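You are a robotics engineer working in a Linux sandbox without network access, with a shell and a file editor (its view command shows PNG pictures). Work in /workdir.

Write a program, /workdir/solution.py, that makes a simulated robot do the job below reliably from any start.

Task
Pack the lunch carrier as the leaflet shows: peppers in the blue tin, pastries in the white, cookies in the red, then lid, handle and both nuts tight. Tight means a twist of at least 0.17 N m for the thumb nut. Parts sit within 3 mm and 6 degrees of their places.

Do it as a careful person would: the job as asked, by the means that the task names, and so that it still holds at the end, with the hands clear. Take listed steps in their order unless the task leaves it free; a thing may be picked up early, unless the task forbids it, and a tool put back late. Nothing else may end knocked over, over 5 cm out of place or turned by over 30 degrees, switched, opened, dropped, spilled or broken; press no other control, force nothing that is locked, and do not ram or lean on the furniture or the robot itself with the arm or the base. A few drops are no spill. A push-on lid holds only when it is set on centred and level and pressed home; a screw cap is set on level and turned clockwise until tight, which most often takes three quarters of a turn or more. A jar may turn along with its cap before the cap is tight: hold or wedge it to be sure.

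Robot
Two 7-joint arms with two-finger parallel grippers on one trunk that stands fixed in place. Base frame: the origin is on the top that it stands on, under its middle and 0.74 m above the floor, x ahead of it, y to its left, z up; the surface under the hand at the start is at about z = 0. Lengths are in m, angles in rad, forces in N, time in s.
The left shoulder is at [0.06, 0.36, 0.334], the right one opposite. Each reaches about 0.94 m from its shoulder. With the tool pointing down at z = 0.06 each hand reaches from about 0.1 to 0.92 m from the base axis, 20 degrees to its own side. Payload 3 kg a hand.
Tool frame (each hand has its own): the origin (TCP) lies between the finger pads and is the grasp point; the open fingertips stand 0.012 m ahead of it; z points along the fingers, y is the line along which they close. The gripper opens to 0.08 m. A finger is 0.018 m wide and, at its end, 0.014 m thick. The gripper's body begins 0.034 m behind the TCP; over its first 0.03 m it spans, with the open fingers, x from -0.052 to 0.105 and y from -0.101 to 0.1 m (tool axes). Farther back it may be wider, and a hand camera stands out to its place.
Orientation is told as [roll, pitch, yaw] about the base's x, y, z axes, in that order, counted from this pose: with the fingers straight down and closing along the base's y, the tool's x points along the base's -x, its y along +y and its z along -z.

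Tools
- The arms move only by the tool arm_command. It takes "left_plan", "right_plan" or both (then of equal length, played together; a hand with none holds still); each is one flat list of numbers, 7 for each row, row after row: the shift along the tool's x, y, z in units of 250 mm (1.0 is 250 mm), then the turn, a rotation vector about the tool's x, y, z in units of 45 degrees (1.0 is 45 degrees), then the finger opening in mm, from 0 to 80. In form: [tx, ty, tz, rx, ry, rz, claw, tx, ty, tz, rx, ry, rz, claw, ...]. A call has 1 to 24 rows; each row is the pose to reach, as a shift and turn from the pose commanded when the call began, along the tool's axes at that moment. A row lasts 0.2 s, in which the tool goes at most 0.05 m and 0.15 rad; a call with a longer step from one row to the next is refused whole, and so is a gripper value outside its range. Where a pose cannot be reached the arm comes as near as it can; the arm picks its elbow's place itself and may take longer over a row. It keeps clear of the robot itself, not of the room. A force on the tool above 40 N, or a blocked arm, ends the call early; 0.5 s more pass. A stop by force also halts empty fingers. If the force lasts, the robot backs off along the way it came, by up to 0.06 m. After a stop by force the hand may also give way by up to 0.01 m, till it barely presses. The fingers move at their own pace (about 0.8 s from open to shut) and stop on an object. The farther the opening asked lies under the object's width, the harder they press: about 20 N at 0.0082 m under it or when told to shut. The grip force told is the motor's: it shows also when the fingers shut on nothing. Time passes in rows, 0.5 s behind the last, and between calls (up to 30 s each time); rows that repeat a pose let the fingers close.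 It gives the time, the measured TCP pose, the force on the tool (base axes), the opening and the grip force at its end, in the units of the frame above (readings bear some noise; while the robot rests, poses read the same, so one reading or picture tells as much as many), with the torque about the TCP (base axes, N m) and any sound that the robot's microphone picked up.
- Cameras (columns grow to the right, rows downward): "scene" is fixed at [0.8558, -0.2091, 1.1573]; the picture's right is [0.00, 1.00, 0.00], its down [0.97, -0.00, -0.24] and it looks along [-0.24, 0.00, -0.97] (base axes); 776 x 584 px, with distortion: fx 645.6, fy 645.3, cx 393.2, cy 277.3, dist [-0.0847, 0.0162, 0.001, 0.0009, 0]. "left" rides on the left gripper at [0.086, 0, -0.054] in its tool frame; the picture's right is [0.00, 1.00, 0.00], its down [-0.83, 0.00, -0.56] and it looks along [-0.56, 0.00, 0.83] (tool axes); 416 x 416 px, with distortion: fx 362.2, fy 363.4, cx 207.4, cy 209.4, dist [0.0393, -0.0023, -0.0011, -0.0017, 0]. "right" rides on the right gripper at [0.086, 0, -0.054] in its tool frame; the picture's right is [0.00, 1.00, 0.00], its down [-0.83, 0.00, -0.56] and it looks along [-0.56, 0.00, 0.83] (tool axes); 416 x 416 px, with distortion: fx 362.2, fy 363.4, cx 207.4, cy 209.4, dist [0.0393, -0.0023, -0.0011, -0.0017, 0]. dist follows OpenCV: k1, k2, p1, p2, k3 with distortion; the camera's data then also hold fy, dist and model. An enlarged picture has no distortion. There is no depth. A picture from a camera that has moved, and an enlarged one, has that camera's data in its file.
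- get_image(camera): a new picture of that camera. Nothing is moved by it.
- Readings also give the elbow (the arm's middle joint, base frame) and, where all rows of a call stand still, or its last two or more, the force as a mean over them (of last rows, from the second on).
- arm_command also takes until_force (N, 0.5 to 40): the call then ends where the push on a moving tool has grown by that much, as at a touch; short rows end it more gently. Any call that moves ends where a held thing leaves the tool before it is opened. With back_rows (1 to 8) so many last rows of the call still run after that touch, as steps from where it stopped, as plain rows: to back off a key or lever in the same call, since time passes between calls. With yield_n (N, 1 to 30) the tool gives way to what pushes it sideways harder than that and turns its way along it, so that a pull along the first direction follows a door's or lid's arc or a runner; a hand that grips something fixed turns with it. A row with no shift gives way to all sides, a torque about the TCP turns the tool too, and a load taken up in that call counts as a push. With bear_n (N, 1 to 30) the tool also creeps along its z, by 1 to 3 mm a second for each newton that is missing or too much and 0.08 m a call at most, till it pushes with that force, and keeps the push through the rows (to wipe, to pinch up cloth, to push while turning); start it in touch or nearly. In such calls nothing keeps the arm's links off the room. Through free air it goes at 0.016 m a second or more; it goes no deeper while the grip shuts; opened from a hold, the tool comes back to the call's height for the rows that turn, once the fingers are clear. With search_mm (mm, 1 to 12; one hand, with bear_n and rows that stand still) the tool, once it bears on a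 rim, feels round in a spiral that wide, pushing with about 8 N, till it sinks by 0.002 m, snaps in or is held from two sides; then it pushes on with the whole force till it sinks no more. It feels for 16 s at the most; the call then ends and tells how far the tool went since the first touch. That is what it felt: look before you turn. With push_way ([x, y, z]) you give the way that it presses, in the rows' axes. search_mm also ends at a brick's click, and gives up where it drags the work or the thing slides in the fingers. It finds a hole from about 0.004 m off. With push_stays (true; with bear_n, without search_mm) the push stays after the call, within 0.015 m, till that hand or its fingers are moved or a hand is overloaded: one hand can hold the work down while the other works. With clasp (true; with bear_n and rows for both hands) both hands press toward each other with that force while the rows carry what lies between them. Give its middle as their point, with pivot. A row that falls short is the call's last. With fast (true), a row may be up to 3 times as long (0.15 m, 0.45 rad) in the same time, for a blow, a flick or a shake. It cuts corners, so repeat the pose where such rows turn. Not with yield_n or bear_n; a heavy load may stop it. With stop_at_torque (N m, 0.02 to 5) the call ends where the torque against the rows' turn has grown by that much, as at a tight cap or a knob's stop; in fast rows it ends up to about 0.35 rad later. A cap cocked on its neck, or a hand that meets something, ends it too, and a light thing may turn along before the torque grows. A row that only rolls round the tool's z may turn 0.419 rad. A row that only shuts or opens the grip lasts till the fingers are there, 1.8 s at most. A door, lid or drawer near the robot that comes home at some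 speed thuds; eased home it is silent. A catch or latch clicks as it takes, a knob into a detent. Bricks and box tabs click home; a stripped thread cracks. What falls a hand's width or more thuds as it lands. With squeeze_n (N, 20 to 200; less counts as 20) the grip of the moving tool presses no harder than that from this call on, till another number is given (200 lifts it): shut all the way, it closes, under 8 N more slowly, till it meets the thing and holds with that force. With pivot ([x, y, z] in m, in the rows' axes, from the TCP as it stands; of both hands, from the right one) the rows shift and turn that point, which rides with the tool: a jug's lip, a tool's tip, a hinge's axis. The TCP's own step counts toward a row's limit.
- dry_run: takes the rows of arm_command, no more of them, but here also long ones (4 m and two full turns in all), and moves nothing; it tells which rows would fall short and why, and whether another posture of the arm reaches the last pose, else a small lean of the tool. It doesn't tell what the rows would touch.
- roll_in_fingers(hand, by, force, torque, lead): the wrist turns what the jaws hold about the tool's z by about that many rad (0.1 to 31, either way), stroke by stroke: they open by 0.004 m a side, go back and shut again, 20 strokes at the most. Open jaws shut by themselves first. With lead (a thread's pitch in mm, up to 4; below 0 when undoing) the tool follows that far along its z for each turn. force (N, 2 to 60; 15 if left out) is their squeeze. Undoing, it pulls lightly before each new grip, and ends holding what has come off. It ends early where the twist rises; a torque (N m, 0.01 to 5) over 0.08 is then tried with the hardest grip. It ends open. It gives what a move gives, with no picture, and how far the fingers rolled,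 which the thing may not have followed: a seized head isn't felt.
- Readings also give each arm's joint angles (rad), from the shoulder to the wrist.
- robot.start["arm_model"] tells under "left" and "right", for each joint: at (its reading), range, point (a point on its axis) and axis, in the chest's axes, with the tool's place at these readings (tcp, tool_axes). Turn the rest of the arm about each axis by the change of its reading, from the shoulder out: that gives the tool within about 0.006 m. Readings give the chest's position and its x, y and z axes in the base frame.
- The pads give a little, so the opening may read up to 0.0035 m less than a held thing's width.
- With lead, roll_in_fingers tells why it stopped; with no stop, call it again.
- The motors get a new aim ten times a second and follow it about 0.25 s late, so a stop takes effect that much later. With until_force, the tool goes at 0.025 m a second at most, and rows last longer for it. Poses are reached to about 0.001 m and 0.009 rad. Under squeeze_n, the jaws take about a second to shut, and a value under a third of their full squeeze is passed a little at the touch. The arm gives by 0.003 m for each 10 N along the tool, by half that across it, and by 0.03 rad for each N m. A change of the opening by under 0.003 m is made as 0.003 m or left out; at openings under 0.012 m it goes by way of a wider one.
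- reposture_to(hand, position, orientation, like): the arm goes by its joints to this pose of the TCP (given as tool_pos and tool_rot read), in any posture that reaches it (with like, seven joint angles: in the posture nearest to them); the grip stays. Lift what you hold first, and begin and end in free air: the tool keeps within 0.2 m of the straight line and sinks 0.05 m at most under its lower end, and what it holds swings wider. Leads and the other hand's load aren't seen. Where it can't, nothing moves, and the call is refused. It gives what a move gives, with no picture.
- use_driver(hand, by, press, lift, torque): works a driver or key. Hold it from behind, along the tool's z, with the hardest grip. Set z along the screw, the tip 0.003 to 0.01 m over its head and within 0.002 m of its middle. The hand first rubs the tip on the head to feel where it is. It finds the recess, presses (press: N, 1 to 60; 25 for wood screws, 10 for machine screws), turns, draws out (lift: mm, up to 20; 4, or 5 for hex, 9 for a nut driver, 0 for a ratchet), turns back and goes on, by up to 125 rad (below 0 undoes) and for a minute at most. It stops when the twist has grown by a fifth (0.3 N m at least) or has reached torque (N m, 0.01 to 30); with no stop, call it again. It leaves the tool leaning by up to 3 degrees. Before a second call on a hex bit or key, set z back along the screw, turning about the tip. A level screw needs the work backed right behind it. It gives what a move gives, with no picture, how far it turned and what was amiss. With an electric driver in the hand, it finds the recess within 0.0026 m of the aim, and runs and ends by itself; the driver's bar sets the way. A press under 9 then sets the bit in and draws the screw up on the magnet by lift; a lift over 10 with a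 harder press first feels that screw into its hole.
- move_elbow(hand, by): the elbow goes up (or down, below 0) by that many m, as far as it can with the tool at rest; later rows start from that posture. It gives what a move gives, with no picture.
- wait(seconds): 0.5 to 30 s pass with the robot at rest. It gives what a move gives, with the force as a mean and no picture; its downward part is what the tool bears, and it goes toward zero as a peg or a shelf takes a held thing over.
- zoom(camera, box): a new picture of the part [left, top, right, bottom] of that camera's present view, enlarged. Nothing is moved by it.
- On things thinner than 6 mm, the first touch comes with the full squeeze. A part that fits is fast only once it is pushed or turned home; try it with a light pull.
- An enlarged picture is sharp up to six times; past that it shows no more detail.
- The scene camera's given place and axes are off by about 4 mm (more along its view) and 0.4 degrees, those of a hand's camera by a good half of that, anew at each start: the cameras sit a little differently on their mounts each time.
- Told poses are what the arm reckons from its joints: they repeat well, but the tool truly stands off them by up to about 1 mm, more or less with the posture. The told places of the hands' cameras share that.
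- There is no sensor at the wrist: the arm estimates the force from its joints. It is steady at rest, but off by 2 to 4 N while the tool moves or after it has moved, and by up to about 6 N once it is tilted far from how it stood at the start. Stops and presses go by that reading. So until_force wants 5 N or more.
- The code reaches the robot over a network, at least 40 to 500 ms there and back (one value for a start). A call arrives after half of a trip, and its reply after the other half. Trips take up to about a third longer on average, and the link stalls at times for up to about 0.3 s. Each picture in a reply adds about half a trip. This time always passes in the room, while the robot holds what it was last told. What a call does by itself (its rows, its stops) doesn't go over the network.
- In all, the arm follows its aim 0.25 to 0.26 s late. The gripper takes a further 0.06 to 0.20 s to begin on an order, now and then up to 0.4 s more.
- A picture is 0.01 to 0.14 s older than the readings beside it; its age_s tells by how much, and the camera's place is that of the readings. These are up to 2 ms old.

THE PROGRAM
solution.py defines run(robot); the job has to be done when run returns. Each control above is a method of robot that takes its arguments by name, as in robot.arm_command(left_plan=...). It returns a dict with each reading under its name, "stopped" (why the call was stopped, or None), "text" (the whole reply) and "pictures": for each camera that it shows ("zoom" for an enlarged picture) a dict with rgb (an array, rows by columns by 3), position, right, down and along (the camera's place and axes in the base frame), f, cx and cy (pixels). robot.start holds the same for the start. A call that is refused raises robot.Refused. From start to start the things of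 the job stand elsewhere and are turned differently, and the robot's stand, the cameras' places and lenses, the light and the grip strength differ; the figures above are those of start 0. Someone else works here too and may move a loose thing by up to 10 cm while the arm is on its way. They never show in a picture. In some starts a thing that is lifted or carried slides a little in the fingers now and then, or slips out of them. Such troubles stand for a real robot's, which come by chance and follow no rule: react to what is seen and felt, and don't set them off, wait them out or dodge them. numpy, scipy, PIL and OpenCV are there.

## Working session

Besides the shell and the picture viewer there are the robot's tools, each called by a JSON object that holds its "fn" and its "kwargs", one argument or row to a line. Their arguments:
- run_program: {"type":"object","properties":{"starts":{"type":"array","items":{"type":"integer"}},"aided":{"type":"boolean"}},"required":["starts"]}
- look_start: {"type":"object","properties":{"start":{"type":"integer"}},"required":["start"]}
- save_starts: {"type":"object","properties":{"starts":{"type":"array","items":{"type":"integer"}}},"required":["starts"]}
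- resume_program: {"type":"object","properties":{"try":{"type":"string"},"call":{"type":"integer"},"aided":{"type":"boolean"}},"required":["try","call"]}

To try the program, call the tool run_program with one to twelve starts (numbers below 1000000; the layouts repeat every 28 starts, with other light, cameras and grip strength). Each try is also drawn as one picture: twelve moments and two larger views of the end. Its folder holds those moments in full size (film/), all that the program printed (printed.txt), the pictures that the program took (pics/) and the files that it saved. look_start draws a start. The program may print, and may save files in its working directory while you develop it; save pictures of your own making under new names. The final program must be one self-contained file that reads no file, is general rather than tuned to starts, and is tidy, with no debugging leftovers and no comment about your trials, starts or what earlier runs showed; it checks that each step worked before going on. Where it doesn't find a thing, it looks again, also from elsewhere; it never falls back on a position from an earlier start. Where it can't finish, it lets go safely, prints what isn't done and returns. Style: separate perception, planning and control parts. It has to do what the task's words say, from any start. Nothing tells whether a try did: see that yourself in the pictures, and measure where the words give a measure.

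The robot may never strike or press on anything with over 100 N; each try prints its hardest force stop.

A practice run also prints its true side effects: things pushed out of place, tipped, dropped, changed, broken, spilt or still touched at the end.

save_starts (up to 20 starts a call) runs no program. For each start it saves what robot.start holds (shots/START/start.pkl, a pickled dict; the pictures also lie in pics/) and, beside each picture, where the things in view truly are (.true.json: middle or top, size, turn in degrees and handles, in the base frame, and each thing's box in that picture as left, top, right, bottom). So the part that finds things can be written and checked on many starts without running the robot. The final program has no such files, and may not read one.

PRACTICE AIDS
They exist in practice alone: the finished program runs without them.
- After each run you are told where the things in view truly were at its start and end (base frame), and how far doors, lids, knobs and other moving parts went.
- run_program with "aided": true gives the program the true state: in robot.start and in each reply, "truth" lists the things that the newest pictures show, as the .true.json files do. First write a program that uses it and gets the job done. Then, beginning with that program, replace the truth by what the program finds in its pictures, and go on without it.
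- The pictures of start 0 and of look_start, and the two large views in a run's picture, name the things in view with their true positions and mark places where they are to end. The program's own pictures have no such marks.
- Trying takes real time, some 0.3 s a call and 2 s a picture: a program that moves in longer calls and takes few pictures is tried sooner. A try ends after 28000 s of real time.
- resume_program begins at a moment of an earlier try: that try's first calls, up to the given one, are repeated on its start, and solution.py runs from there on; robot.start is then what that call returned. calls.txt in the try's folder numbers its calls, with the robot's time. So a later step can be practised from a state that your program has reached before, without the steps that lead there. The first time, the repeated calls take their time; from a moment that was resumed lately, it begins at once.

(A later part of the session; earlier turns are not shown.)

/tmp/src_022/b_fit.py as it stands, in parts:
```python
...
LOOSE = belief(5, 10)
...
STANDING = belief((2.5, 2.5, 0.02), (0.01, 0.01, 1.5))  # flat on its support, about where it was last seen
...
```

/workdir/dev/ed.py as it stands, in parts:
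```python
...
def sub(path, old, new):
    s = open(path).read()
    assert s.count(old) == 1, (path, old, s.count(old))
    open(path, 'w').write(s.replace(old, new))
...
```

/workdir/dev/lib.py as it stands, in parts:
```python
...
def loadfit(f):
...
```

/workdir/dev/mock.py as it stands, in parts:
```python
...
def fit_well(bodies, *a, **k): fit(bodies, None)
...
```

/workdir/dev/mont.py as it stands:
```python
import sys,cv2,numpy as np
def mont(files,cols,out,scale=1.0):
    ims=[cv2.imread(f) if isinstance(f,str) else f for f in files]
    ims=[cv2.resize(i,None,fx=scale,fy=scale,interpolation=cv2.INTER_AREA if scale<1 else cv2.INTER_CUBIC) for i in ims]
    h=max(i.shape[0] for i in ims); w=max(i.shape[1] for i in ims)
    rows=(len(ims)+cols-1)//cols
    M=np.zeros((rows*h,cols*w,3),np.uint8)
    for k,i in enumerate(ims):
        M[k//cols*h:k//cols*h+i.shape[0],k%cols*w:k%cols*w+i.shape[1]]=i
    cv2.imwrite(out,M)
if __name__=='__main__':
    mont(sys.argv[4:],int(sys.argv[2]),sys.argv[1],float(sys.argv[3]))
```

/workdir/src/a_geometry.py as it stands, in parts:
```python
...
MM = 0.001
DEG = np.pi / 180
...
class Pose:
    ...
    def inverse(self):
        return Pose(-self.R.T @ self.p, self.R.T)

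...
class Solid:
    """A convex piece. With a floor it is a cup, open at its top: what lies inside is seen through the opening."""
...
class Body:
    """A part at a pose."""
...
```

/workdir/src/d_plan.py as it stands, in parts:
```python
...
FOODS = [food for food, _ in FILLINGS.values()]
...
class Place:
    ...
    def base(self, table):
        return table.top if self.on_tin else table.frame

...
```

View /workdir/v/tmp.png

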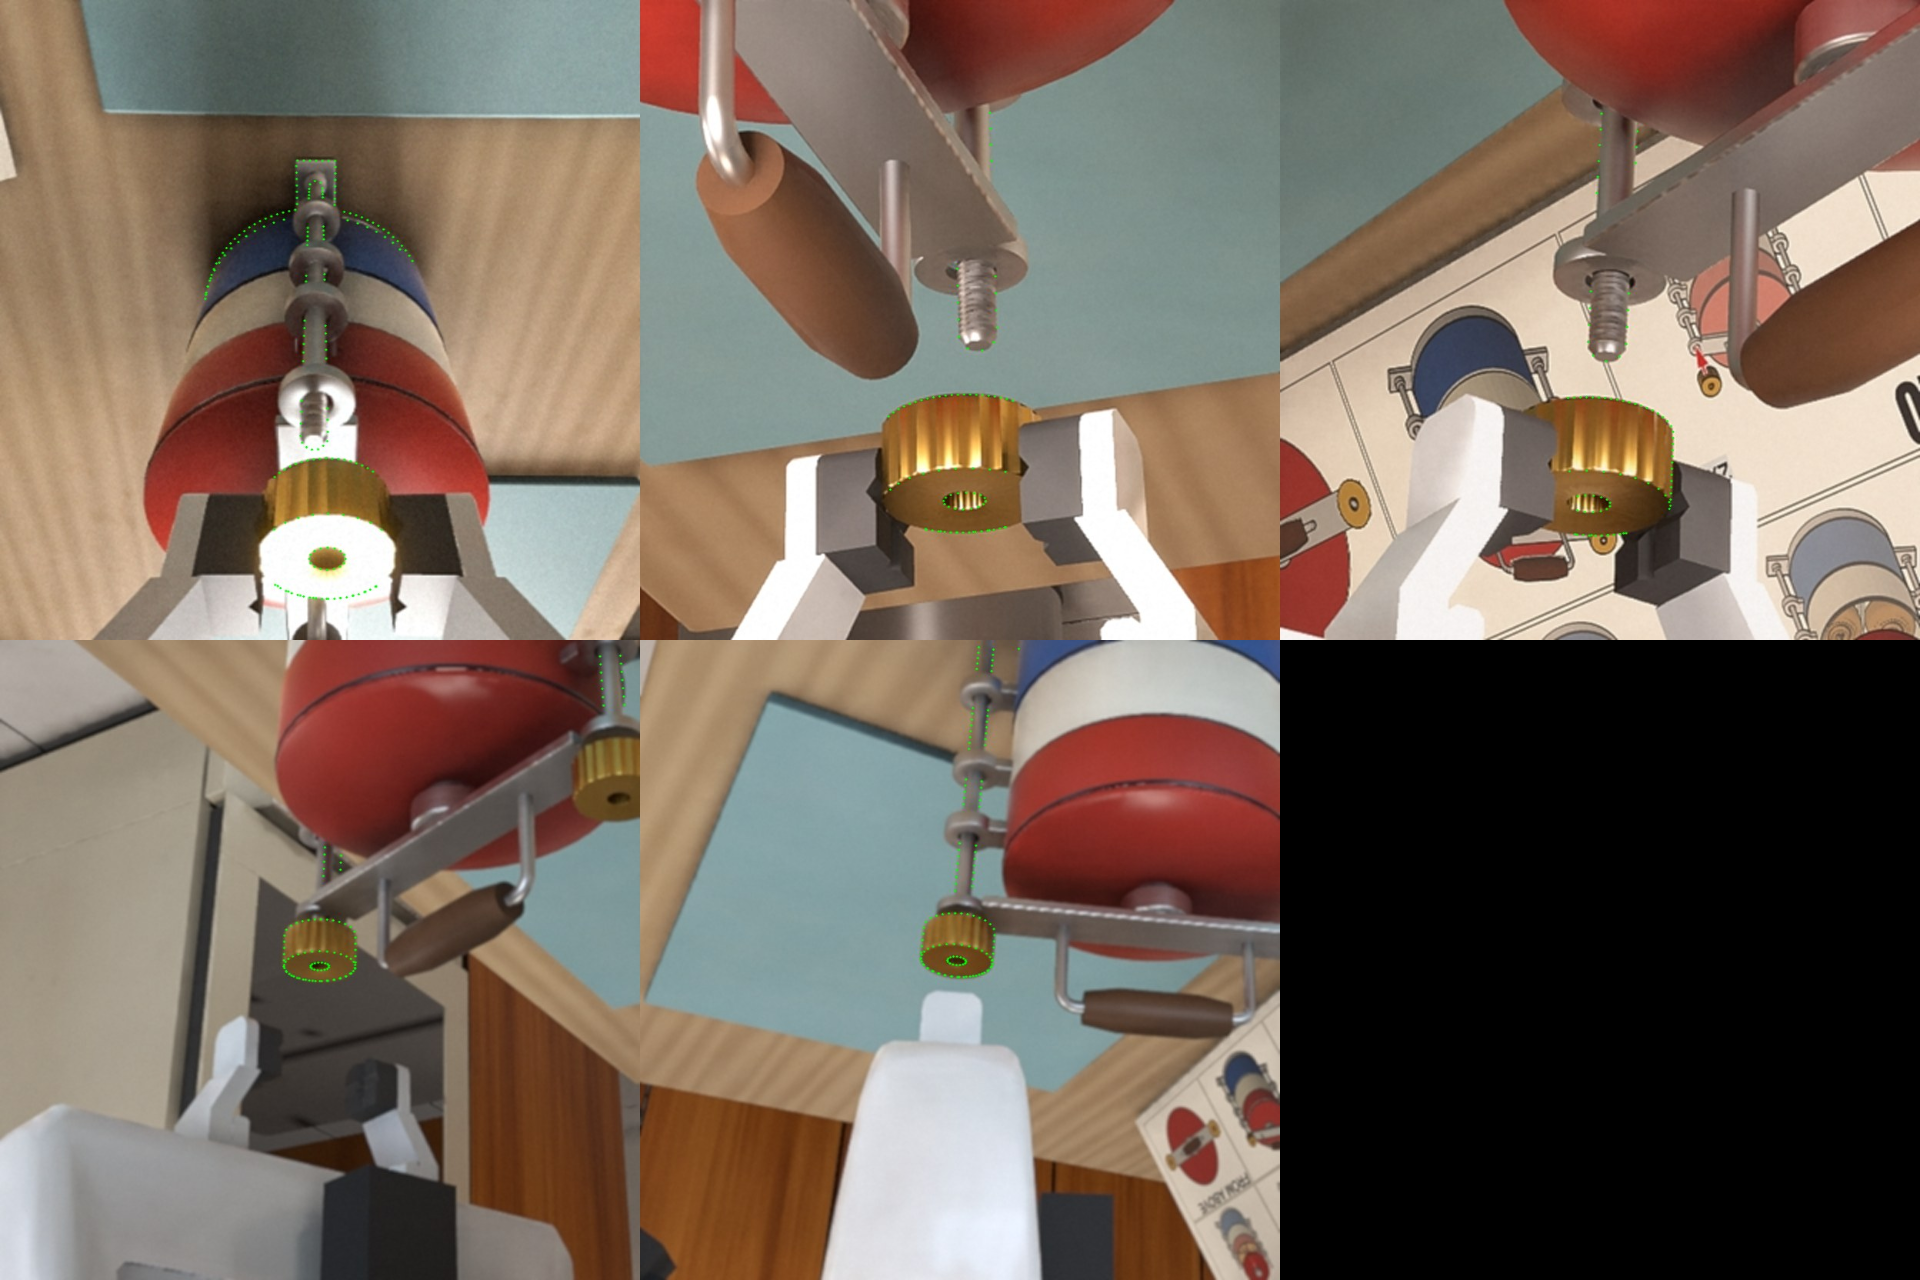

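```bash
cd /workdir; sed -n 1,300p src/a_geometry.py; cat dev/lib.py
```

```text
"""Pack the lunch carrier in the order that its leaflet shows.

The file has five parts: geometry (poses and the shapes of the parts and of the hand), perception
(pictures to poses), planning (poses to grips), control (grips to arm commands) and the job itself.
Lengths are in metres and angles in radians; the tables of shapes are written in millimetres.
"""
import itertools
from dataclasses import dataclass
from functools import cached_property, lru_cache, partial

import cv2
import numpy as np
from scipy.linalg import block_diag
from scipy.spatial import ConvexHull
from scipy.spatial.transform import Rotation

# ======================================================================================================
# Geometry
# ======================================================================================================

MM = 0.001
DEG = np.pi / 180
X, Y, Z = np.eye(3)
DOWN = np.diag([-1.0, 1.0, -1.0])  # the tool's axes with the fingers straight down


def turn(axis, angle=1.0):
    return Rotation.from_rotvec(np.asarray(axis, float) * angle).as_matrix()


def turn_vector(rotation):
    return Rotation.from_matrix(rotation).as_rotvec()


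def unit(vector):
    return vector / np.maximum(np.linalg.norm(vector, axis=-1, keepdims=True), 1e-12)


def wrap(angle, period=2 * np.pi):
    return (angle + period / 2) % period - period / 2


def bearing(vector):
    return float(np.arctan2(vector[1], vector[0]))


def angle_between(a, b):
    return float(np.arccos(np.clip(unit(a) @ unit(b), -1, 1)))


def angle_about(axis, a, b):
    """The angle from direction a to direction b, both across the axis."""
    return float(np.arctan2(axis @ np.cross(a, b), a @ b))


def shortest_turn(a, b):
    """The rotation that takes direction a to direction b."""
    axis = np.cross(a, b)
    return turn(unit(axis) if np.linalg.norm(axis) > 1e-9 else X, angle_between(a, b))


class Pose:
    """A rigid placement: position p and rotation R."""

    def __init__(self, p=(0.0, 0.0, 0.0), R=None):
        self.p = np.array(p, float)
        self.R = np.eye(3) if R is None else np.array(R, float)

    def __matmul__(self, other):
        return Pose(self.p + self.R @ other.p, self.R @ other.R)

    def __call__(self, points):
        return np.asarray(points) @ self.R.T + self.p

    def inverse(self):
        return Pose(-self.R.T @ self.p, self.R.T)

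    def shifted(self, shift):
        return Pose(self.p + shift, self.R)

    def raised(self, height):
        return self.shifted(Z * height)

    def turned(self, rotation):
        return Pose(self.p, rotation @ self.R)

    def spun(self, angle):
        """Turned about its own z."""
        return Pose(self.p, self.R @ turn(Z, angle))

    def toward(self, other, share):
        swing = turn_vector(self.R.T @ other.R)
        return Pose(self.p + share * (other.p - self.p), self.R @ turn(swing, share))

    def gap(self, other):
        """Distance and angle to another pose."""
        return np.linalg.norm(other.p - self.p), np.linalg.norm(turn_vector(self.R.T @ other.R))

    def levelled(self, z):
        """Standing flat at a height."""
        return Pose((*self.p[:2], z), turn(Z, self.yaw))

    @property
    def yaw(self):
        return float(np.arctan2(self.R[1, 0] - self.R[0, 1], self.R[0, 0] + self.R[1, 1]))

    @property
    def tilt(self):
        return angle_between(self.R[:, 2], Z)


def circle(radius, z, x=0.0, count=48):
    a = np.linspace(0, 2 * np.pi, count, endpoint=False)
    return np.c_[x + radius * np.cos(a), radius * np.sin(a), np.full(count, float(z))] * MM


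class Solid:
    """A convex piece. With a floor it is a cup, open at its top: what lies inside is seen through the opening."""

    def __init__(self, points, coarse=None, floor=None, drawn=True, paint=None):
        self.points = np.asarray(points)
        planes = ConvexHull(self.points if coarse is None else coarse).equations
        self.planes = np.unique(planes.round(5), axis=0)
        self.middle = (self.points.min(0) + self.points.max(0)) / 2
        self.radius = np.linalg.norm(self.points - self.middle, axis=1).max()
        self.floor, self.drawn, self.paint = floor, drawn, paint

    def distance(self, points):
        """A lower bound of each point's distance from the piece; negative inside."""
        return (points @ self.planes[:, :3].T + self.planes[:, 3]).max(1)

    @cached_property
    def skin(self):
        """Points all over the surface; of a cup, round the inside of its rim too and not over its opening."""
        spacing = 4 * MM if self.radius < 0.15 else 12 * MM
        spans = [np.linspace(a, b, int((b - a) / spacing) + 2) for a, b in zip(self.points.min(0), self.points.max(0))]
        grid = np.stack(np.meshgrid(*spans), -1).reshape(-1, 3)
        heights = grid @ self.planes[:, :3].T + self.planes[:, 3]
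        depth = heights.max(1, keepdims=True)
        points = (grid - depth * self.planes[heights.argmax(1), :3])[np.abs(depth[:, 0]) < spacing / 2]
        points = np.vstack([points, self.points[::1 + len(self.points) // 100]])
        if self.floor is not None:
            rim = circle(TIN_INSIDE, self.points[:, 2].max() / MM, count=120)
            points = np.vstack([points[np.hypot(points[:, 0], points[:, 1]) > TIN_INSIDE * MM], rim])
        return points

    def hides(self, points, eye, margin):
        """Which points are hidden from the eye by the piece, grown by the margin."""
        rays = unit(eye - points)
        near = np.linalg.norm(np.cross(self.middle - points, rays), axis=1) < self.radius + abs(margin)
        hidden = np.zeros(len(points), bool)
        if near.any():
            height = points[near] @ self.planes[:, :3].T + self.planes[:, 3] - margin
            rate = rays[near] @ self.planes[:, :3].T
            reach = -height / np.where(np.abs(rate) < 1e-9, 1e-9, rate)
            enter = np.where(rate < -1e-9, reach, 0.0).max(1)
            exits = np.where(rate >= -1e-9, reach, np.inf)
            leave = np.minimum(exits.min(1), np.linalg.norm(eye - points[near], axis=1))
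            through = enter < leave
            if self.floor is not None:
                by_the_top = self.planes[exits.argmin(1), 2] > 0.99
                rim = points[near] + rays[near] * leave[:, None]
                in_opening = np.hypot(rim[:, 0], rim[:, 1]) < TIN_INSIDE * MM
                through &= ~(by_the_top & in_opening & (np.hypot(points[near, 0], points[near, 1]) < TIN_OUTSIDE * MM))
            hidden[near] = through
        return hidden


def lathe(profile, x=0.0, **options):
    """A convex solid of revolution from (radius, z) pairs."""
    facets = 32 if max(r for r, _ in profile) > 40 else 16
    return Solid(np.vstack([circle(r, z, x, 64) for r, z in profile]),
                 np.vstack([circle(r, z, x, facets) for r, z in profile]), **options)


def corners(xs, ys, zs):
    return np.array(list(itertools.product(xs, ys, zs)), float) * MM


def ring(radius, z, x=0.0):
    """A round edge as points and their tangents."""
    points = circle(radius, z, x, int(np.clip(radius * 2.5, 16, 72)))
    return points, unit(np.roll(points, -1, 0) - np.roll(points, 1, 0))


def line(start, end, count):
    start, end = np.array(start) * MM, np.array(end) * MM
    shares = (np.arange(count)[:, None] + 0.5) / count
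    return start + shares * (end - start), np.tile(unit(end - start), (count, 1))


@dataclass
class Shape:
    """What a part looks like: convex pieces, whose outlines show, and sharp edges."""
    solids: list
    edges: list
    centre: np.ndarray
    radius: float
    round: bool = True
    foot: float = 0.0  # the radius, in millimetres, of a base that is not drawn

    @cached_property
    def skin(self):
        return np.vstack([solid.skin for solid in self.solids])


ROD_X, ROD_TOP = 70.0, 165.0
TIN_OUTSIDE, TIN_INSIDE, TIN_FOOT, TIN_FLOOR, DIVIDER_TOP = 57.0, 54.6, 6.0, 6.0, 15.0
TIN_HEIGHT = {'blue tin': 56.0, 'white tin': 44.0, 'red tin': 36.0}
LUG_TOP, LUG_BOTTOM = 10.0, 16.0  # below the tin's rim
MAT_TOP = 8.0
SIDES = (-1, 1)


def tin_shape(height, crossed, paint):
    solids = [lathe([(TIN_OUTSIDE, TIN_FOOT), (TIN_OUTSIDE, height - 0.2)], floor=TIN_FLOOR, paint=paint),
              Solid(corners((-1.4, 1.4), (-53, 53), (TIN_FLOOR, DIVIDER_TOP)), drawn=False)]
    if crossed:
        solids.append(Solid(corners((-53, 53), (-1.4, 1.4), (TIN_FLOOR, DIVIDER_TOP)), drawn=False))
    edges = [ring(TIN_OUTSIDE, height - 0.2)]
    for side in SIDES:
        solids.append(lathe([(9, height - LUG_BOTTOM), (9, height - LUG_TOP)], side * ROD_X))
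        edges += [ring(radius, height - LUG_TOP, side * ROD_X) for radius in (3.8, 8.8)]
    return Shape(solids, edges, np.array([0, 0, height - 10]) * MM, 80 * MM, round=False, foot=53)


def frame_shape():
    solids = [lathe([(57, 0), (57, 9.3)], floor=4.3, paint='pale')]
    for side in SIDES:
        solids.append(Solid(corners((side * 56, side * 79.5), (-8.75, 8.75), (0, 4))))
        solids.append(lathe([(3, 8), (3, ROD_TOP - 1.5), (2, ROD_TOP)], side * ROD_X))
    return Shape(solids, [ring(57, 9.3)], np.array([0, 0, 75]) * MM, 115 * MM, round=False)


def lid_shape():
    solids = [lathe([(57, 6.3), (57, 8.3), (40, 12.4), (12, 14.3)], paint='red'),
              lathe([(13, 17.3), (13, 25.8), (12.6, 26.3)], paint='steel')]
    return Shape(solids, [ring(12.8, 26.2)], np.array([0, 0, 12]) * MM, 58 * MM, foot=53)


def handle_shape():
    grip = np.vstack([circle(r, x, count=16) for r, x in ((6, -25.7), (7.75, -13), (7.75, 13), (6, 25.7))])
    solids = [Solid(corners((-63.5, 63.5), (-10, 10), (0, 3.8)), paint='steel'),
              Solid(grip @ turn(Y, np.pi / 2).T + Z * 36.2 * MM, paint='wood')]
    edges = []
    for side in SIDES:
        solids.append(lathe([(9, 0), (9, 3.8)], side * ROD_X))
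        solids.append(lathe([(2, 4), (2, 32)], side * 34))
        edges.append(ring(3.7, 3.8, side * ROD_X))
    return Shape(solids, edges, np.array([0, 0, 14]) * MM, 80 * MM, round=False)


def round_shape(profiles, paints, edges=()):
    solids = [lathe(profile, paint=paint) for profile, paint in zip(profiles, paints)]
    top = max(z for profile in profiles for _, z in profile)
    radius = max(np.hypot(r, z - top / 2) for profile in profiles for r, z in profile)
    return Shape(solids, [ring(r, z) for r, z in edges], Z * top / 2 * MM, radius * MM)


def mat_shape(depth, width):
    solid = Solid(corners((-depth / 2, depth / 2), (-width / 2, width / 2), (0, MAT_TOP)), paint='pale')
    return Shape([solid], [], solid.middle, solid.radius, round=False)


def leaflet_shape():
    """A sheet that leans back on its stand, with the origin at the middle of its foot."""
    stand = Solid(np.vstack([corners((0, -200), (-211, 211), (0,)), corners((-150,), (-211, 211), (260,))]),
                  drawn=False, paint='paper')
    edges = [line((0, -211, 0), (0, 211, 0), 50)] + [line((0, 211 * side, 0), (-86, 211 * side, 150), 25) for side in SIDES]
    return Shape([stand], edges, np.array([-25, 0, 20]) * MM, stand.radius, round=False)


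SHAPES = {
    'frame': frame_shape(),
    'lid': lid_shape(),
    'handle': handle_shape(),
    'blue tin': tin_shape(TIN_HEIGHT['blue tin'], True, 'blue'),
    'white tin': tin_shape(TIN_HEIGHT['white tin'], False, 'pale'),
    'red tin': tin_shape(TIN_HEIGHT['red tin'], True, 'red'),
    'pepper': round_shape([[(11, 0), (18.2, 6), (19.6, 27), (15.75, 37)], [(13.6, 37), (12, 40), (4, 41.4)]],
                          ['green', 'red']),
    'pastry': round_shape([[(20.7, 0), (22.8, 2), (24.4, 6), (24.5, 17.5), (23.3, 19.8), (18, 21.2)]], ['baked']),
    'cookie': round_shape([[(14, 0), (17.8, 2.2), (19.85, 4.3), (19.85, 10.7), (16, 16), (6, 19.3)], [(4.5, 19), (4, 21), (1, 22)]],
                          ['baked', None]),
    'nut': round_shape([[(12.3, 0), (12.3, 12)]], ['brass'], [(12.2, 12), (3.2, 12)]),
    'food mat': mat_shape(300, 330),
    'tin mat': mat_shape(300, 370),
    'leaflet': leaflet_shape(),
}
MATS = ('food mat', 'tin mat')
FIXTURES = (*MATS, 'leaflet')
FALLEN_TILT = {'pepper': 86 * DEG, 'nut': 90 * DEG, 'handle': 94 * DEG}  # how the parts that can fall over come to lie
PARTS = {'blue tin': 1, 'pepper': 4, 'white tin': 1, 'pastry': 2, 'red tin': 1, 'cookie': 4, 'lid': 1, 'handle': 1, 'nut': 2}


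@dataclass(eq=False)
class Body:
    """A part at a pose."""
    kind: str
    pose: Pose
import glob, json, sys, time, pickle, os
sys.path.insert(0,'/workdir/dev')
from mont import mont
for _f in sorted(glob.glob('/workdir/src/[a-z]_*.py')):
    exec(compile(open(_f).read(), _f, 'exec'))
np.set_printoptions(precision=4, suppress=True, linewidth=170)
def loadpic(f):
    d = json.load(open(f[:-4] + '.json')); d['rgb'] = cv2.imread(f)[:, :, ::-1].copy(); return d
def tool_of(view): return view.told @ CAMERA.inverse()
def loadview(f, mount=None, opening=0.08):
    v = View(loadpic(f), mount)
    if opening is not None: v.blinds = [(s, p, 1.5*MM) for s, p in hand_pieces(tool_of(v), opening)[:4]]
    return v
def draw(view, bodies, k=2, scenery=(), col=(0,255,0)):
    im = cv2.resize(np.ascontiguousarray(view.rgb[:, :, ::-1]), None, fx=k, fy=k, interpolation=cv2.INTER_CUBIC)
    for b in bodies:
        P, N = contours(view, b, blinds_of([o for o in (*bodies, *scenery) if o is not b]))
        if len(P):
            for u in view.project(P):
                cv2.circle(im, tuple(np.round(((u + 0.5) * k - 0.5) * 16).astype(int)), 16, col, -1, cv2.LINE_AA, 4)
    return im
def fmt(b): return f"{b.kind} p={np.round(b.pose.p*1000,2)} yaw={b.pose.yaw/DEG:.2f} tilt={b.pose.tilt/DEG:.1f} q={b.quality:.2f}"
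def survey_views(d):
    fs = [f for f in sorted(glob.glob(d + '/pics/*.png')) if '000_' not in f][:6]
    return [loadview(f) for f in fs]
def survey_truth(d):
    T = {}
    for l in json.load(open(d + '/truth.json')):
        for t in l: T[(t['name'], round(t['centre'][0], 2), round(t['centre'][1], 2))] = t
    return list(T.values())
def unplain(t): return Body(t[0], Pose(t[1], t[2]))
def loadfit(f):
    d = pickle.load(open(f, 'rb')); V = []
    for v in d['views']:
        R = v['told'][1]
        V.append(View(dict(rgb=cv2.imdecode(v['png'], 1), position=v['told'][0], right=R[:, 0], down=R[:, 1], along=R[:, 2], f=v['focal'][0], fy=v['focal'][1], cx=v['middle'][0], cy=v['middle'][1], dist=v['lens']),
                      Pose(*v['mount']), [((FINGER + HAND)[i], Pose(p, R), m) for i, p, R, m in v['blinds']]))
    d['views'] = V
    for k in ('bodies', 'after', 'scenery', 'mats'):
        if d.get(k): d[k] = [unplain(t) for t in d[k]]
    return d
```

```bash
cd /workdir; grep -A14 "\[ 384 " runs/027_start13/log.txt | cut -c1-140 | head -20; grep -c "squeeze_n" runs/02[0-3]*/calls.txt; grep -h "squeeze_n" runs/023_start22/calls.txt | sed 's/.*squeeze_n/squeeze_n/' | cut -c1-30 | sort | uniq -c
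```

```text
[ 384  657.6] survey -> 
food mat p=[515.51  98.67   0.01] yaw=-0.1 tilt=0.0 q=0.75
tin mat p=[ 504.3  -475.59   -0.  ] yaw=-0.4 tilt=0.0 q=0.63
leaflet p=[300.75  80.34   0.  ] yaw=5.9 tilt=0.0 q=0.77
nut p=[ 669.9  -784.56   14.85] yaw=90.7 tilt=115.7 q=0.64
frame p=[ 534.61 -180.06   -0.  ] yaw=14.1 tilt=0.0 q=0.62
blue tin p=[ 533.95 -180.1     4.3 ] yaw=14.1 tilt=0.0 q=0.73
pepper p=[ 550.31 -153.01   10.3 ] yaw=-121.1 tilt=0.0 q=0.82
pepper p=[ 516.89 -207.87   10.3 ] yaw=58.9 tilt=0.0 q=0.72
pepper p=[ 505.87 -163.8    10.3 ] yaw=-30.9 tilt=0.0 q=0.75
pepper p=[ 561.51 -198.19   10.3 ] yaw=148.9 tilt=0.0 q=0.77
white tin p=[ 533.62 -179.58   54.2 ] yaw=14.3 tilt=0.0 q=0.75
pastry p=[ 560.53 -173.62   60.2 ] yaw=-165.6 tilt=0.0 q=0.78
pastry p=[ 507.1  -186.98   60.2 ] yaw=14.3 tilt=0.0 q=0.78
red tin p=[ 534.82 -180.05   92.2 ] yaw=13.9 tilt=0.0 q=0.72
--
[ 384  657.6] stack nut
[ 384  657.6] fetch nut
[ 384  657.6] inspect nut
[ 385  663.7]     arm {'right_plan': 9} r [ 625.4 -741.7  168.7] h-40.1 F[-1.3 -0.4 -1.2] Tz0.0 w38.6/0.1  
runs/020_start26/calls.txt:0
runs/021_start10/calls.txt:0
runs/022_start0/calls.txt:0
runs/022_start10/calls.txt:0
runs/022_start13/calls.txt:0
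runs/022_start22/calls.txt:0
runs/023_start22/calls.txt:0
```

```bash
cd /workdir; sed -n 300,420p src/a_geometry.py; cat dev/mock.py | head -150; cat dev/ed.py
```

```text
    pose: Pose
    quality: float = 0.0
    shape: Shape = None

    def __post_init__(self):
        self.shape = self.shape or SHAPES[self.kind]

    @property
    def centre(self):
        return self.pose(self.shape.centre)

    @property
    def skin(self):
        return self.pose(self.shape.skin)

    @property
    def fallen(self):
        return self.pose.tilt > 50 * DEG

    def distance(self, points):
        local = self.pose.inverse()(np.atleast_2d(points))
        return np.min([solid.distance(local) for solid in self.shape.solids], axis=0)

    def at(self, pose):
        return Body(self.kind, pose, self.quality, self.shape)


# The hand in its tool frame: z along the fingers, y along their travel.
FINGER_TIP = 12 * MM
CAMERA_AT = np.array([86, 0, -54]) * MM
CAMERA_TILT = np.arctan2(0.563, 0.8264)
CAMERA = Pose(CAMERA_AT, turn(Y, -CAMERA_TILT) @ turn(Z, np.pi / 2))  # columns: right, down, along
FINGER = [Solid(corners((-9, 9), (0, 14.5), (12, -6))),
          Solid(np.vstack([corners((-9.5, 9.5), (4, 15.5), (-5,)), corners((-10.5, 10.5), (8, 22), (-16,)),
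                           corners((-10.5, 10.5), (10, 27.5), (-26, -34))]))]
CAMERA_HOUSING = Solid(CAMERA(corners((-14, 14), (-14, 14), (-27, -1))))
HAND = [
    Solid(np.vstack([corners((-19, 19), (-102, 102), (-34,)), corners((-21, 21), (-102, 102), (-106,)),
                     corners((-32, 32), (-18, 18), (-92, -106))])),
    Solid(corners((-53, -28), (-17, 17), (-41, -78))),
    Solid(np.vstack([corners((28,), (-6, 6), (-85, -98)), corners((90,), (-6, 6), (-60, -73))])),
    lathe([(45, -106), (45, -165), (52, -190), (52, -290)]),
    Solid(corners((-26, 26), (-102, 102), (-106, -148))),
    CAMERA_HOUSING,
]


def hand_pieces(tool, opening):
    """The hand's convex pieces, each with its pose."""
    places = [tool @ Pose(side * opening / 2 * Y, np.diag([side, side, 1.0])) for side in SIDES]
    return list(itertools.product(FINGER, places)) + [(piece, tool) for piece in HAND]


@lru_cache(maxsize=32)
def hand_skin(opening):
    """Points all over the hand, in its tool frame."""
    return np.vstack([pose(piece.skin) for piece, pose in hand_pieces(Pose(), opening)])


UPPER_ARM, FOREARM, ELBOW_OFFSET = 316 * MM, 384 * MM, 82.5 * MM  # the elbow stands off the axes of both links
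WRIST_BACK, WRIST_OFFSET = 207 * MM, 88 * MM  # the forearm's end: behind the TCP, and off the tool's axis
JOINT_RANGES = np.array([  # the parts that are used: the elbow and the wrist are never stretched out straight
    (-2.83, 1.35), (-1.69, 1.69), (-2.83, 2.83), (0.68, 3.0), (-1.9, 1.9), (0.08, 3.09), (-3.6, 2.03)])
JOINT_EASE = np.array([0.3, 0.3, 0.3, 0.22, 0.3, 0.3, 0.3])  # how far from its ends a joint is at ease
WRIST_MIDDLE = JOINT_RANGES[6].mean()
LINK_BALL = np.vstack([circle(55 * np.sin(a), -55 * np.cos(a), count=24) for a in np.linspace(0.1, np.pi / 2, 6)])


def corner(side, other, opposite):
    """A triangle's angle between two of its sides."""
    return np.arccos(np.clip((side ** 2 + other ** 2 - opposite ** 2) / (2 * side * other), -1, 1))


class Posture:
    """An arm with its tool at a pose and its elbow up. The left arm (sign 1) is the mirror image of the right one."""

    def __init__(self, shoulder, sign, tool):
        axis, back = tool.R[:, 2], tool(-Z * WRIST_BACK)
        upper, lower = np.hypot([UPPER_ARM, FOREARM], ELBOW_OFFSET)
        offset, forearm = np.zeros(3), unit(back - shoulder)
        for share in (1, 1, 0.7, 0.7, 0.7, 0.7):
            offset = unit(offset + share * (unit(forearm - forearm @ axis * axis) - offset))
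            span = back - WRIST_OFFSET * offset - shoulder
            length, ahead = np.linalg.norm(span), unit(span * (1, 1, 0))
            slope = np.arcsin(span[2] / length)
            rise = slope + corner(length, upper, lower) + np.arctan(ELBOW_OFFSET / UPPER_ARM)
            fall = slope - corner(length, lower, upper) - np.arctan(ELBOW_OFFSET / FOREARM)
            forearm = np.cos(fall) * ahead + np.sin(fall) * Z
        self.tool, self.shoulder, self.wrist, self.forearm = tool, shoulder, shoulder + span, forearm
        self.upper_arm = np.cos(rise) * ahead + np.sin(rise) * Z
        self.elbow = shoulder + UPPER_ARM * self.upper_arm + ELBOW_OFFSET * (np.sin(rise) * ahead - np.cos(rise) * Z)
        self.elbow_axis, self.wrist_axis = np.array([-ahead[1], ahead[0], 0]), np.cross(offset, axis)
        self.lag = WRIST_OFFSET * (offset - unit(ahead - ahead @ axis * axis)) * (forearm @ axis > np.cos(0.4))
        twist = sign * angle_about(forearm, self.wrist_axis, self.elbow_axis)
        roll = sign * angle_about(axis, -tool.R[:, 0], offset)
        self.joints = np.array([-sign * bearing(ahead), np.pi / 2 - rise, 0, rise - fall, twist,
                                np.arctan2(forearm @ offset, forearm @ axis), WRIST_MIDDLE + wrap(roll - WRIST_MIDDLE)])

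    @property
    def skin(self):
        """Points on the underside of the links.

        The more the hand leans, the lower they may hang. A nearly straight wrist may also stay on the shoulder's side.
        """
        middles = [self.shoulder + np.outer(np.linspace(0.3, 1, 5) * UPPER_ARM, self.upper_arm),
                   self.elbow + np.outer((-55 * MM, 0, 55 * MM), self.elbow_axis),
                   self.wrist - np.outer(np.linspace(0.1, 1, 7) * FOREARM, self.forearm),
                   self.wrist + np.outer((-32 * MM, 32 * MM), self.wrist_axis),
                   self.wrist + self.lag + np.outer((-32 * MM, 32 * MM), self.elbow_axis)]
        return (np.vstack(middles)[:, None] + LINK_BALL).reshape(-1, 3) - Z * 30 * MM * np.hypot(*self.tool.R[:2, 2])

    @property
    def strain(self):
        """A charge, comparable to seconds, for joints near their ends and for reaching in front of the other shoulder."""
        slack = np.minimum(self.joints - JOINT_RANGES[:, 0], JOINT_RANGES[:, 1] - self.joints)
        across = max(0.0, -np.sign(self.shoulder[1]) * self.tool.p[1] - 0.27)
        return np.inf if slack.min() < 0 else 30 * np.maximum(0, JOINT_EASE - slack).sum() + 250 * across
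"""kinematic mock with min-norm IK: python3 dev/mock.py start"""
import sys, pickle, os, json, glob
sys.path.insert(0, '/workdir/dev'); import fk as FK
os.makedirs(f'/tmp/mock/{sys.argv[1]}', exist_ok=True); os.chdir(f'/tmp/mock/{sys.argv[1]}')
src = ''.join(open(f).read() for f in sorted(glob.glob('/workdir/src/[a-z]_*.py')))
exec(compile(src, 'all', 'exec'))
s = sys.argv[1]
DET = pickle.load(open(f'/workdir/v/det{s}.pkl', 'rb'))
def fit(bodies, views, *a, **k):
    for b in bodies: b.quality = 0.9
def fit_well(bodies, *a, **k): fit(bodies, None)
def paint_match(*a): return 1.0
TABLE = []
def _lc(self, views):
    if not self.carrier:
        for k, v in DET.items(): setattr(self, k, [Body(t[0], Pose(t[1], t[2])) for t in v])
        TABLE.append(self)
    return True
Table.locate_fixtures = lambda self, v: True; Table.locate_carrier = _lc; Table.locate_parts = lambda self, v: True
Crew.inspect = lambda self, body: self.look_round(body.centre, 0.24 + body.shape.radius)
Arm.stroke = lambda self, m, f=Arm.stroke: (f(self, m), 1)[1]
Arm.twist = lambda self, m: 1
STOP_AT, STATE = int(sys.argv[2]) if len(sys.argv) > 2 else 99, None
exec(compile(open('/workdir/dev/wrap.py').read().replace("cv2.imwrite(", "0 and (").replace("pickle.dump(", "0 and ("), 'wrap', 'exec'))
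MODEL = {k: {n: np.array(v, float) for n, v in FK.S['arm_model'][k].items()} for k in ('left', 'right')}
RANGE = MODEL['left']['range']
def rod(axis, a):
    K = np.array([[0, -axis[2], axis[1]], [axis[2], 0, -axis[0]], [-axis[1], axis[0], 0]]) / np.linalg.norm(axis)
    return np.eye(3) + np.sin(a) * K + (1 - np.cos(a)) * K @ K
def fk(side, q):
    m = MODEL[side]; R, p = np.eye(3), np.array([0, 0, 0.334]); pts, axes = [], []
    for i in range(7):
        pts.append(R @ m['point'][i] + p); axes.append(R @ m['axis'][i])
        r = rod(m['axis'][i], q[i] - m['at'][i]); p = p + R @ (m['point'][i] - r @ m['point'][i]); R = R @ r
    return np.array(pts), np.array(axes), Pose(R @ m['tcp'] + p, Rotation.from_matrix(R @ m['tool_axes'].T).as_matrix())
def follow(side, q, pose, null=None):
    for it in range(12):
        pts, ax, t = fk(side, q)
        e = np.r_[pose.p - t.p, turn_vector(pose.R @ t.R.T)]
        if np.abs(e).max() < 1e-4 and (it or null is None): break
        J = np.vstack([np.cross(ax, t.p - pts).T, ax.T]); W = np.ones(7)
        for _ in range(3):
            Jp = (J * W).T @ np.linalg.inv((J * W) @ J.T + 1e-4 * np.eye(6)); dq = Jp @ e
            if null is not None and not it: dq = dq + (np.eye(7) - Jp @ J) @ null
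            dq *= min(1, 0.12 / np.abs(dq).max())
            over = (q + dq < RANGE[:, 0]) | (q + dq > RANGE[:, 1])
            if not over.any(): break
            W[over] = 0
        q = np.clip(q + dq, RANGE[:, 0], RANGE[:, 1])
    return q, np.abs(e).max() < 3e-3
BALL = np.vstack([LINK_BALL])
def links(side, q):
    p, a, t = fk(side, q)
    m = [np.linspace(p[0], p[2], 6)[1:], p[3] + np.outer((-.055, 0, .055), a[3]), np.linspace(p[4], p[4] + 0.384 * a[4] * (1 if side == 'left' else -1), 8), p[4] + np.outer((-.032, .032), a[5])]
    return (np.vstack(m)[:, None] + BALL).reshape(-1, 3)
STATS = dict(elbow=0, hinge=0, link=1, hand=1, repost=0)
class Robot:
    class Refused(Exception): pass
    def __init__(self):
        self.start = pickle.load(open(f'/workdir/shots/{s}/start.pkl', 'rb'))
        self.t = 0; self.w = dict(left=0.08, right=0.08)
        self.q = {k: np.array(self.start[f'{k}_joint angles']) for k in self.w}
        self.pose = {k: Pose(self.start[f'{k}_tool_pos'], DOWN) for k in self.w}
        self.tall = None
    def reply(self):
        r = dict(self.start, time_s=self.t, stopped=None, text='')
        for k in self.w:
            r[f'{k}_tool_pos'] = self.pose[k].p; r[f'{k}_tool_rot'] = Rotation.from_matrix(self.pose[k].R @ DOWN).as_euler('xyz'); r[f'{k}_gripper_width'] = max(self.w[k], 0.004); r[f'{k}_gripper_force'] = 20 * (self.w[k] == 0)
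            r[f'{k}_joint angles'] = self.q[k].round(3).tolist()
        return r
    def arm_command(self, **kw):
        tall = Terrain([Body(t[0], Pose(t[1], t[2])) for t in DET['fixtures'] if t[0] == 'leaflet'] + (TABLE[0].carrier if TABLE else []), 6 * MM)
        for k in self.w:
            if f'{k}_plan' in kw:
                rows = np.array(kw[f'{k}_plan']).reshape(-1, 7); assert len(rows) <= 24
                base = last = self.pose[k]; worst = 1; short = 0; hand = 1
                for row in rows:
                    new = base @ Pose(row[:3] * 0.25, turn(row[3:6], 45 * DEG)); d, a = last.gap(new); last = new
                    assert d <= 0.05 and a <= 0.15 or d < 0.002 and a < 0.419, (d, a)
                    self.q[k], ok = follow(k, self.q[k], new); self.w[k] = row[6] * MM
                    self.pose[k] = new if ok else fk(k, self.q[k])[2]; short += not ok
                    worst = min(worst, tall.gap(links(k, self.q[k])))
                    if new.p[0] < 0.42 and new.p[1] > -0.15: hand = min(hand, tall.gap(self.pose[k](hand_skin(0.04)[::3]) ))
                    STATS['hinge'] = max(STATS['hinge'], abs(np.sin(self.q[k][1]) * np.sin(self.q[k][2])))
                STATS['link'] = min(STATS['link'], worst)
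                if worst < 0.005: print(f'[{CALLS[0]}] LINK', k, round(worst / MM), self.q[k], new.p)
                if hand < 0 and np.linalg.norm((new.p - TABLE[0].frame.pose.p)[:2]) > 0.1: print(f'[{CALLS[0]}] HAND', k, round(hand / MM), new.p)
                if short: print(f'[{CALLS[0]}] SHORT', k, short, self.q[k], new.p)
                self.t += (0.5 + 0.2 * len(rows)) / (('left_plan' in kw) + ('right_plan' in kw))
                if kw.get('until_force'): self.t += base.gap(new)[0] / 0.025
        d = np.linalg.norm(self.pose['left'].p - self.pose['right'].p)
        if d < 0.2: print(f'[{CALLS[0]}] CLOSE', d)
        return self.reply()
    def move_elbow(self, hand, by):
        q = self.q[hand]; STATS['elbow'] += 1; self.t += 1.2
        for _ in range(8):
            tries = [follow(hand, q, self.pose[hand], np.eye(7)[2] * d) for d in (-0.1, 0.1)]
            q = max([q] + [t for t, ok in tries if ok], key=lambda t: fk(hand, t)[0][3][2])
        self.q[hand] = q
        return self.reply()
    def reposture_to(self, hand, position, orientation, like):
        self.q[hand] = np.array(like); STATS['repost'] += 1; self.t += 6
        return self.reply()
    def dry_run(self, **kw):
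        (name, rows), = kw.items(); k = name[:-5]; q = self.q[k]; last = self.pose[k]
        for n, row in enumerate(np.reshape(rows, (-1, 7))):
            new = self.pose[k] @ Pose(row[:3] * 0.25, turn(row[3:6], 45 * DEG))
            for share in (0.33, 0.67, 1): q, ok = follow(k, q, last.toward(new, share))
            last = new
            if not ok: return dict(text=f'fall short row {n} {q} {new.p}')
        return dict(text='ok')
    def get_image(self, camera): return dict(self.reply(), pictures=self.start['pictures'])
    def zoom(self, camera, box): return dict(self.reply(), pictures={'zoom': self.start['pictures'][camera]})
    def wait(self, seconds): return self.reply()
t0 = time.process_time(); run(Robot()); print('start', s, 'cpu', round(time.process_time() - t0), {k: round(float(v), 3) for k, v in STATS.items()})
A, B, C, D, E, F = [f'/workdir/src/{n}.py' for n in ('a_geometry', 'b_fit', 'c_find', 'd_plan', 'e_control', 'f_job')]
def sub(path, old, new):
    s = open(path).read()
    assert s.count(old) == 1, (path, old, s.count(old))
    open(path, 'w').write(s.replace(old, new))
def between(path, first, last, new):
    s = open(path).read()
    assert s.count(first) == 1, (path, first, s.count(first))
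    a = s.index(first); b = s.index(last, a) if last else len(s)
    open(path, 'w').write(s[:a] + new + s[b:])
```

```bash
cd /workdir; cat > /tmp/e1.py <<'E'
import sys; sys.path.insert(0,'/workdir/dev')
from ed import *
sub(A, """        self.points = np.asarray(points)
        planes = ConvexHull(self.points if coarse is None else coarse).equations
        self.planes = np.unique(planes.round(5), axis=0)
""", """        self.points, self.coarse = points, points if coarse is None else coarse
        self.planes = np.unique(ConvexHull(self.coarse).equations.round(5), axis=0)
""")
sub(A, """    def distance(self, points):
        \"\"\"A lower bound""", """    def moved(self, pose):
        floor = None if self.floor is None else self.floor + pose.p[2] / MM
        return Solid(pose(self.points), pose(self.coarse), floor, self.drawn, self.paint)

    def distance(self, points):
        \"\"\"A lower bound""")
sub(A, """        return Body(self.kind, pose, self.quality, self.shape)

""", """        return Body(self.kind, pose, self.quality, self.shape)


def united(first, *others):
    \"\"\"Bodies that stand on one another, as one body with the pose of the first.\"\"\"
    pieces = [(body.shape, first.pose.inverse() @ body.pose) for body in (first, *others)]
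    solids = [solid.moved(pose) for shape, pose in pieces for solid in shape.solids]
    edges = [(pose(points), tangents @ pose.R.T) for shape, pose in pieces for points, tangents in shape.edges]
    return Body(first.kind, first.pose, shape=replace(first.shape, solids=solids, edges=edges))

""")
sub(A, "from dataclasses import dataclass", "from dataclasses import dataclass, replace")
E
python3 /tmp/e1.py
cat > /tmp/t1.py <<'E'
import sys; sys.path.insert(0,'/workdir/dev')
from lib import *
for d in sys.argv[1:]:
    print(d)
    for f in sorted(glob.glob(f'/workdir/runs/{d}/fit*_confirm.pkl')):
        r = loadfit(f); part, base = r['bodies']
        if base.kind != 'frame': continue
        rest = [b for b in r['scenery'] if b.kind not in FOODS]; food = [b for b in r['scenery'] if b.kind in FOODS]
        t = time.process_time(); U = united(base, *rest); p0 = part.pose
        fit_well([part, U], r['views'], [LOOSE, STANDING], 3.5*MM, food)
        a, b = r['after']
        rel = lambda x, y: (y.pose.inverse()(x.pose.p)/MM).round(1)
        print(f[-18:-12], part.kind, 'old base', (b.pose.p[:2]/MM).round(1), round(b.pose.yaw/DEG,1), rel(a,b), f'q{b.quality:.2f} | new', (U.pose.p[:2]/MM).round(1), round(U.pose.yaw/DEG,1), rel(part,U), f'q{U.quality:.2f} cpu {time.process_time()-t:.1f}')
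E
OMP_NUM_THREADS=1 python3 /tmp/t1.py 027_start13 027_start22 > /tmp/o1.txt & OMP_NUM_THREADS=1 python3 /tmp/t1.py 027_start17 027_start27 025_start14 > /tmp/o2.txt; wait; cat /tmp/o1.txt /tmp/o2.txt
```

```text
027_start13
fit007 blue tin old base [ 534.5 -180.1] 19.5 [-0.6  0.1  4.4] q0.00 | new [ 534.5 -180.1] 19.5 [-0.6  0.1  4.4] q0.51 cpu 2.5
fit029 white tin old base [ 534.4 -180.2] 19.0 [-0.8  0.7 53.9] q0.00 | new [ 534.6 -180. ] 19.1 [-0.8  0.8 54. ] q0.55 cpu 3.5
fit042 red tin old base [ 534.  -181.2] 19.0 [ 0.2 -0.  92. ] q0.00 | new [ 534.2 -180.8] 19.1 [ 0.2 -0.  92.4] q0.59 cpu 4.4
fit068 handle old base [ 535.2 -180.5] 18.7 [ -0.3  -0.8 148.3] q0.00 | new [ 535.2 -180.5] 18.8 [ -0.2  -0.5 148.7] q0.60 cpu 6.2
fit073 nut old base [ 534.7 -180.8] 18.7 [-69.7  -0.7 158.2] q0.00 | new [ 534.9 -181.4] 19.0 [-69.7  -0.3 157.9] q0.64 cpu 4.1
fit078 nut old base [ 534.4 -179.3] 19.9 [ 70.1  -3.7 157.7] q0.00 | new [ 535.1 -181.6] 18.6 [ 70.1   0.1 157.7] q0.60 cpu 4.3
027_start22
fit007 blue tin old base [ 419.5 -201.7] 15.3 [-0.5 -0.1  3.4] q0.00 | new [ 419.5 -201.7] 15.3 [-0.5 -0.1  3.4] q0.54 cpu 2.5
fit029 white tin old base [ 419.3 -201.7] 15.3 [ 0.5  0.7 53.8] q0.00 | new [ 419.5 -201.6] 15.4 [ 0.5  0.8 53.9] q0.55 cpu 3.5
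fit042 red tin old base [ 418.7 -202.1] 15.0 [-0.8 -0.3 91.8] q0.00 | new [ 419.4 -201.7] 15.4 [-0.7 -0.  91.6] q0.60 cpu 4.3
fit070 handle old base [ 418.6 -202.3] 15.1 [  0.5  -0.3 148.3] q0.00 | new [ 418.9 -202.3] 15.2 [  0.3  -0.5 148.6] q0.67 cpu 6.0
fit075 nut old base [ 418.1 -203.2] 15.1 [-70.   -0.8 157.9] q0.00 | new [ 418.1 -203. ] 15.5 [-70.4  -0.6 158.2] q0.58 cpu 3.9
fit080 nut old base [ 418.8 -203.3] 15.6 [ 69.9   0.1 157.4] q0.00 | new [ 419.2 -202.9] 15.2 [ 69.8  -0.2 157.8] q0.60 cpu 3.6
027_start17
fit007 blue tin old base [ 459.7 -163.3] 90.6 [-0.   0.   3.7] q0.00 | new [ 459.7 -163.3] 90.6 [-0.   0.   3.7] q0.51 cpu 2.2
fit028 white tin old base [ 459.9 -163.7] 90.4 [-0.9 -0.4 53.6] q0.00 | new [ 460.  -163.7] 90.3 [-0.8 -0.3 53.9] q0.52 cpu 3.2
fit041 red tin old base [ 459.9 -164.1] 90.4 [ 0.8  0.2 91.6] q0.00 | new [ 460.1 -163.7] 90.4 [ 0.8  0.3 91.9] q0.56 cpu 3.6
fit067 handle old base [ 460.4 -164.5] 90.2 [ -0.6  -0.4 148.1] q0.00 | new [ 460.7 -164.8] 90.1 [ -0.9  -0.1 148.5] q0.64 cpu 5.5
fit072 nut old base [ 460.7 -165.4] 90.4 [-69.8  -0.1 159.2] q0.00 | new [ 461.1 -166.2] 90.4 [-69.8   0.  158.4] q0.64 cpu 3.8
fit082 nut old base [ 459.4 -164.4] 89.4 [ 70.3   0.6 157.4] q0.00 | new [ 460.5 -164.7] 90.2 [ 70.2   0.6 157.4] q0.67 cpu 3.9
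027_start27
fit007 blue tin old base [ 429.9 -215.6] 173.7 [ 0.2 -2.4  2. ] q0.00 | new [ 429.9 -215.6] 173.7 [ 0.2 -2.4  2. ] q0.51 cpu 2.0
fit031 white tin old base [ 430.3 -214.1] 173.2 [ 0.1  0.3 54. ] q0.00 | new [ 430.4 -215. ] 173.8 [ 0.1 -0.5 53.4] q0.49 cpu 3.0
fit044 red tin old base [ 430.5 -214.5] 173.2 [ 0.  -0.5 91. ] q0.00 | new [ 430.5 -214.4] 173.3 [ 0.  -0.6 91.6] q0.55 cpu 3.8
fit070 handle old base [ 429.2 -214.3] 173.5 [ -0.2   0.8 148.9] q0.00 | new [ 429.1 -214.3] 173.6 [ -0.2   0.7 148.4] q0.64 cpu 5.8
fit075 nut old base [ 429.3 -213.6] 173.3 [-70.    0.7 158. ] q0.00 | new [ 429.5 -214.4] 173.4 [-69.9   0.6 158.2] q0.68 cpu 3.9
fit080 nut old base [ 429.6 -215.7] 172.5 [ 69.8   0.2 157.3] q0.00 | new [ 429.9 -214.7] 173.6 [ 70.1  -0.9 158.2] q0.66 cpu 3.6
025_start14
fit007 blue tin old base [ 503.6 -184.2] 78.2 [ 0.5 -0.   3.6] q0.00 | new [ 503.6 -184.2] 78.2 [ 0.5 -0.   3.6] q0.54 cpu 2.3
fit032 white tin old base [ 503.5 -184.6] 78.2 [-0.1 -0.6 54. ] q0.00 | new [ 503.6 -184.4] 78.2 [-0.  -0.6 54. ] q0.54 cpu 3.1
fit045 red tin old base [ 503.8 -185.2] 78.3 [-0.1  0.  91.9] q0.00 | new [ 504.  -185.3] 78.2 [-0.1  0.1 92.3] q0.56 cpu 3.8
fit071 handle old base [ 504.  -186.7] 78.1 [ -0.3   0.7 147.9] q0.00 | new [ 504.  -186.8] 78.4 [ -0.7   0.6 148.4] q0.65 cpu 4.4
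fit076 nut old base [ 503.7 -186.8] 78.1 [-70.    0.  158.6] q0.00 | new [ 503.7 -187.5] 78.2 [-69.9   0.1 158.2] q0.66 cpu 3.1
fit082 nut old base [ 502.7 -185.2] 77.6 [ 69.1  -0.6 157.7] q0.00 | new [ 503.7 -186.4] 78.0 [ 70.2   0.2 157.6] q0.70 cpu 3.8
```

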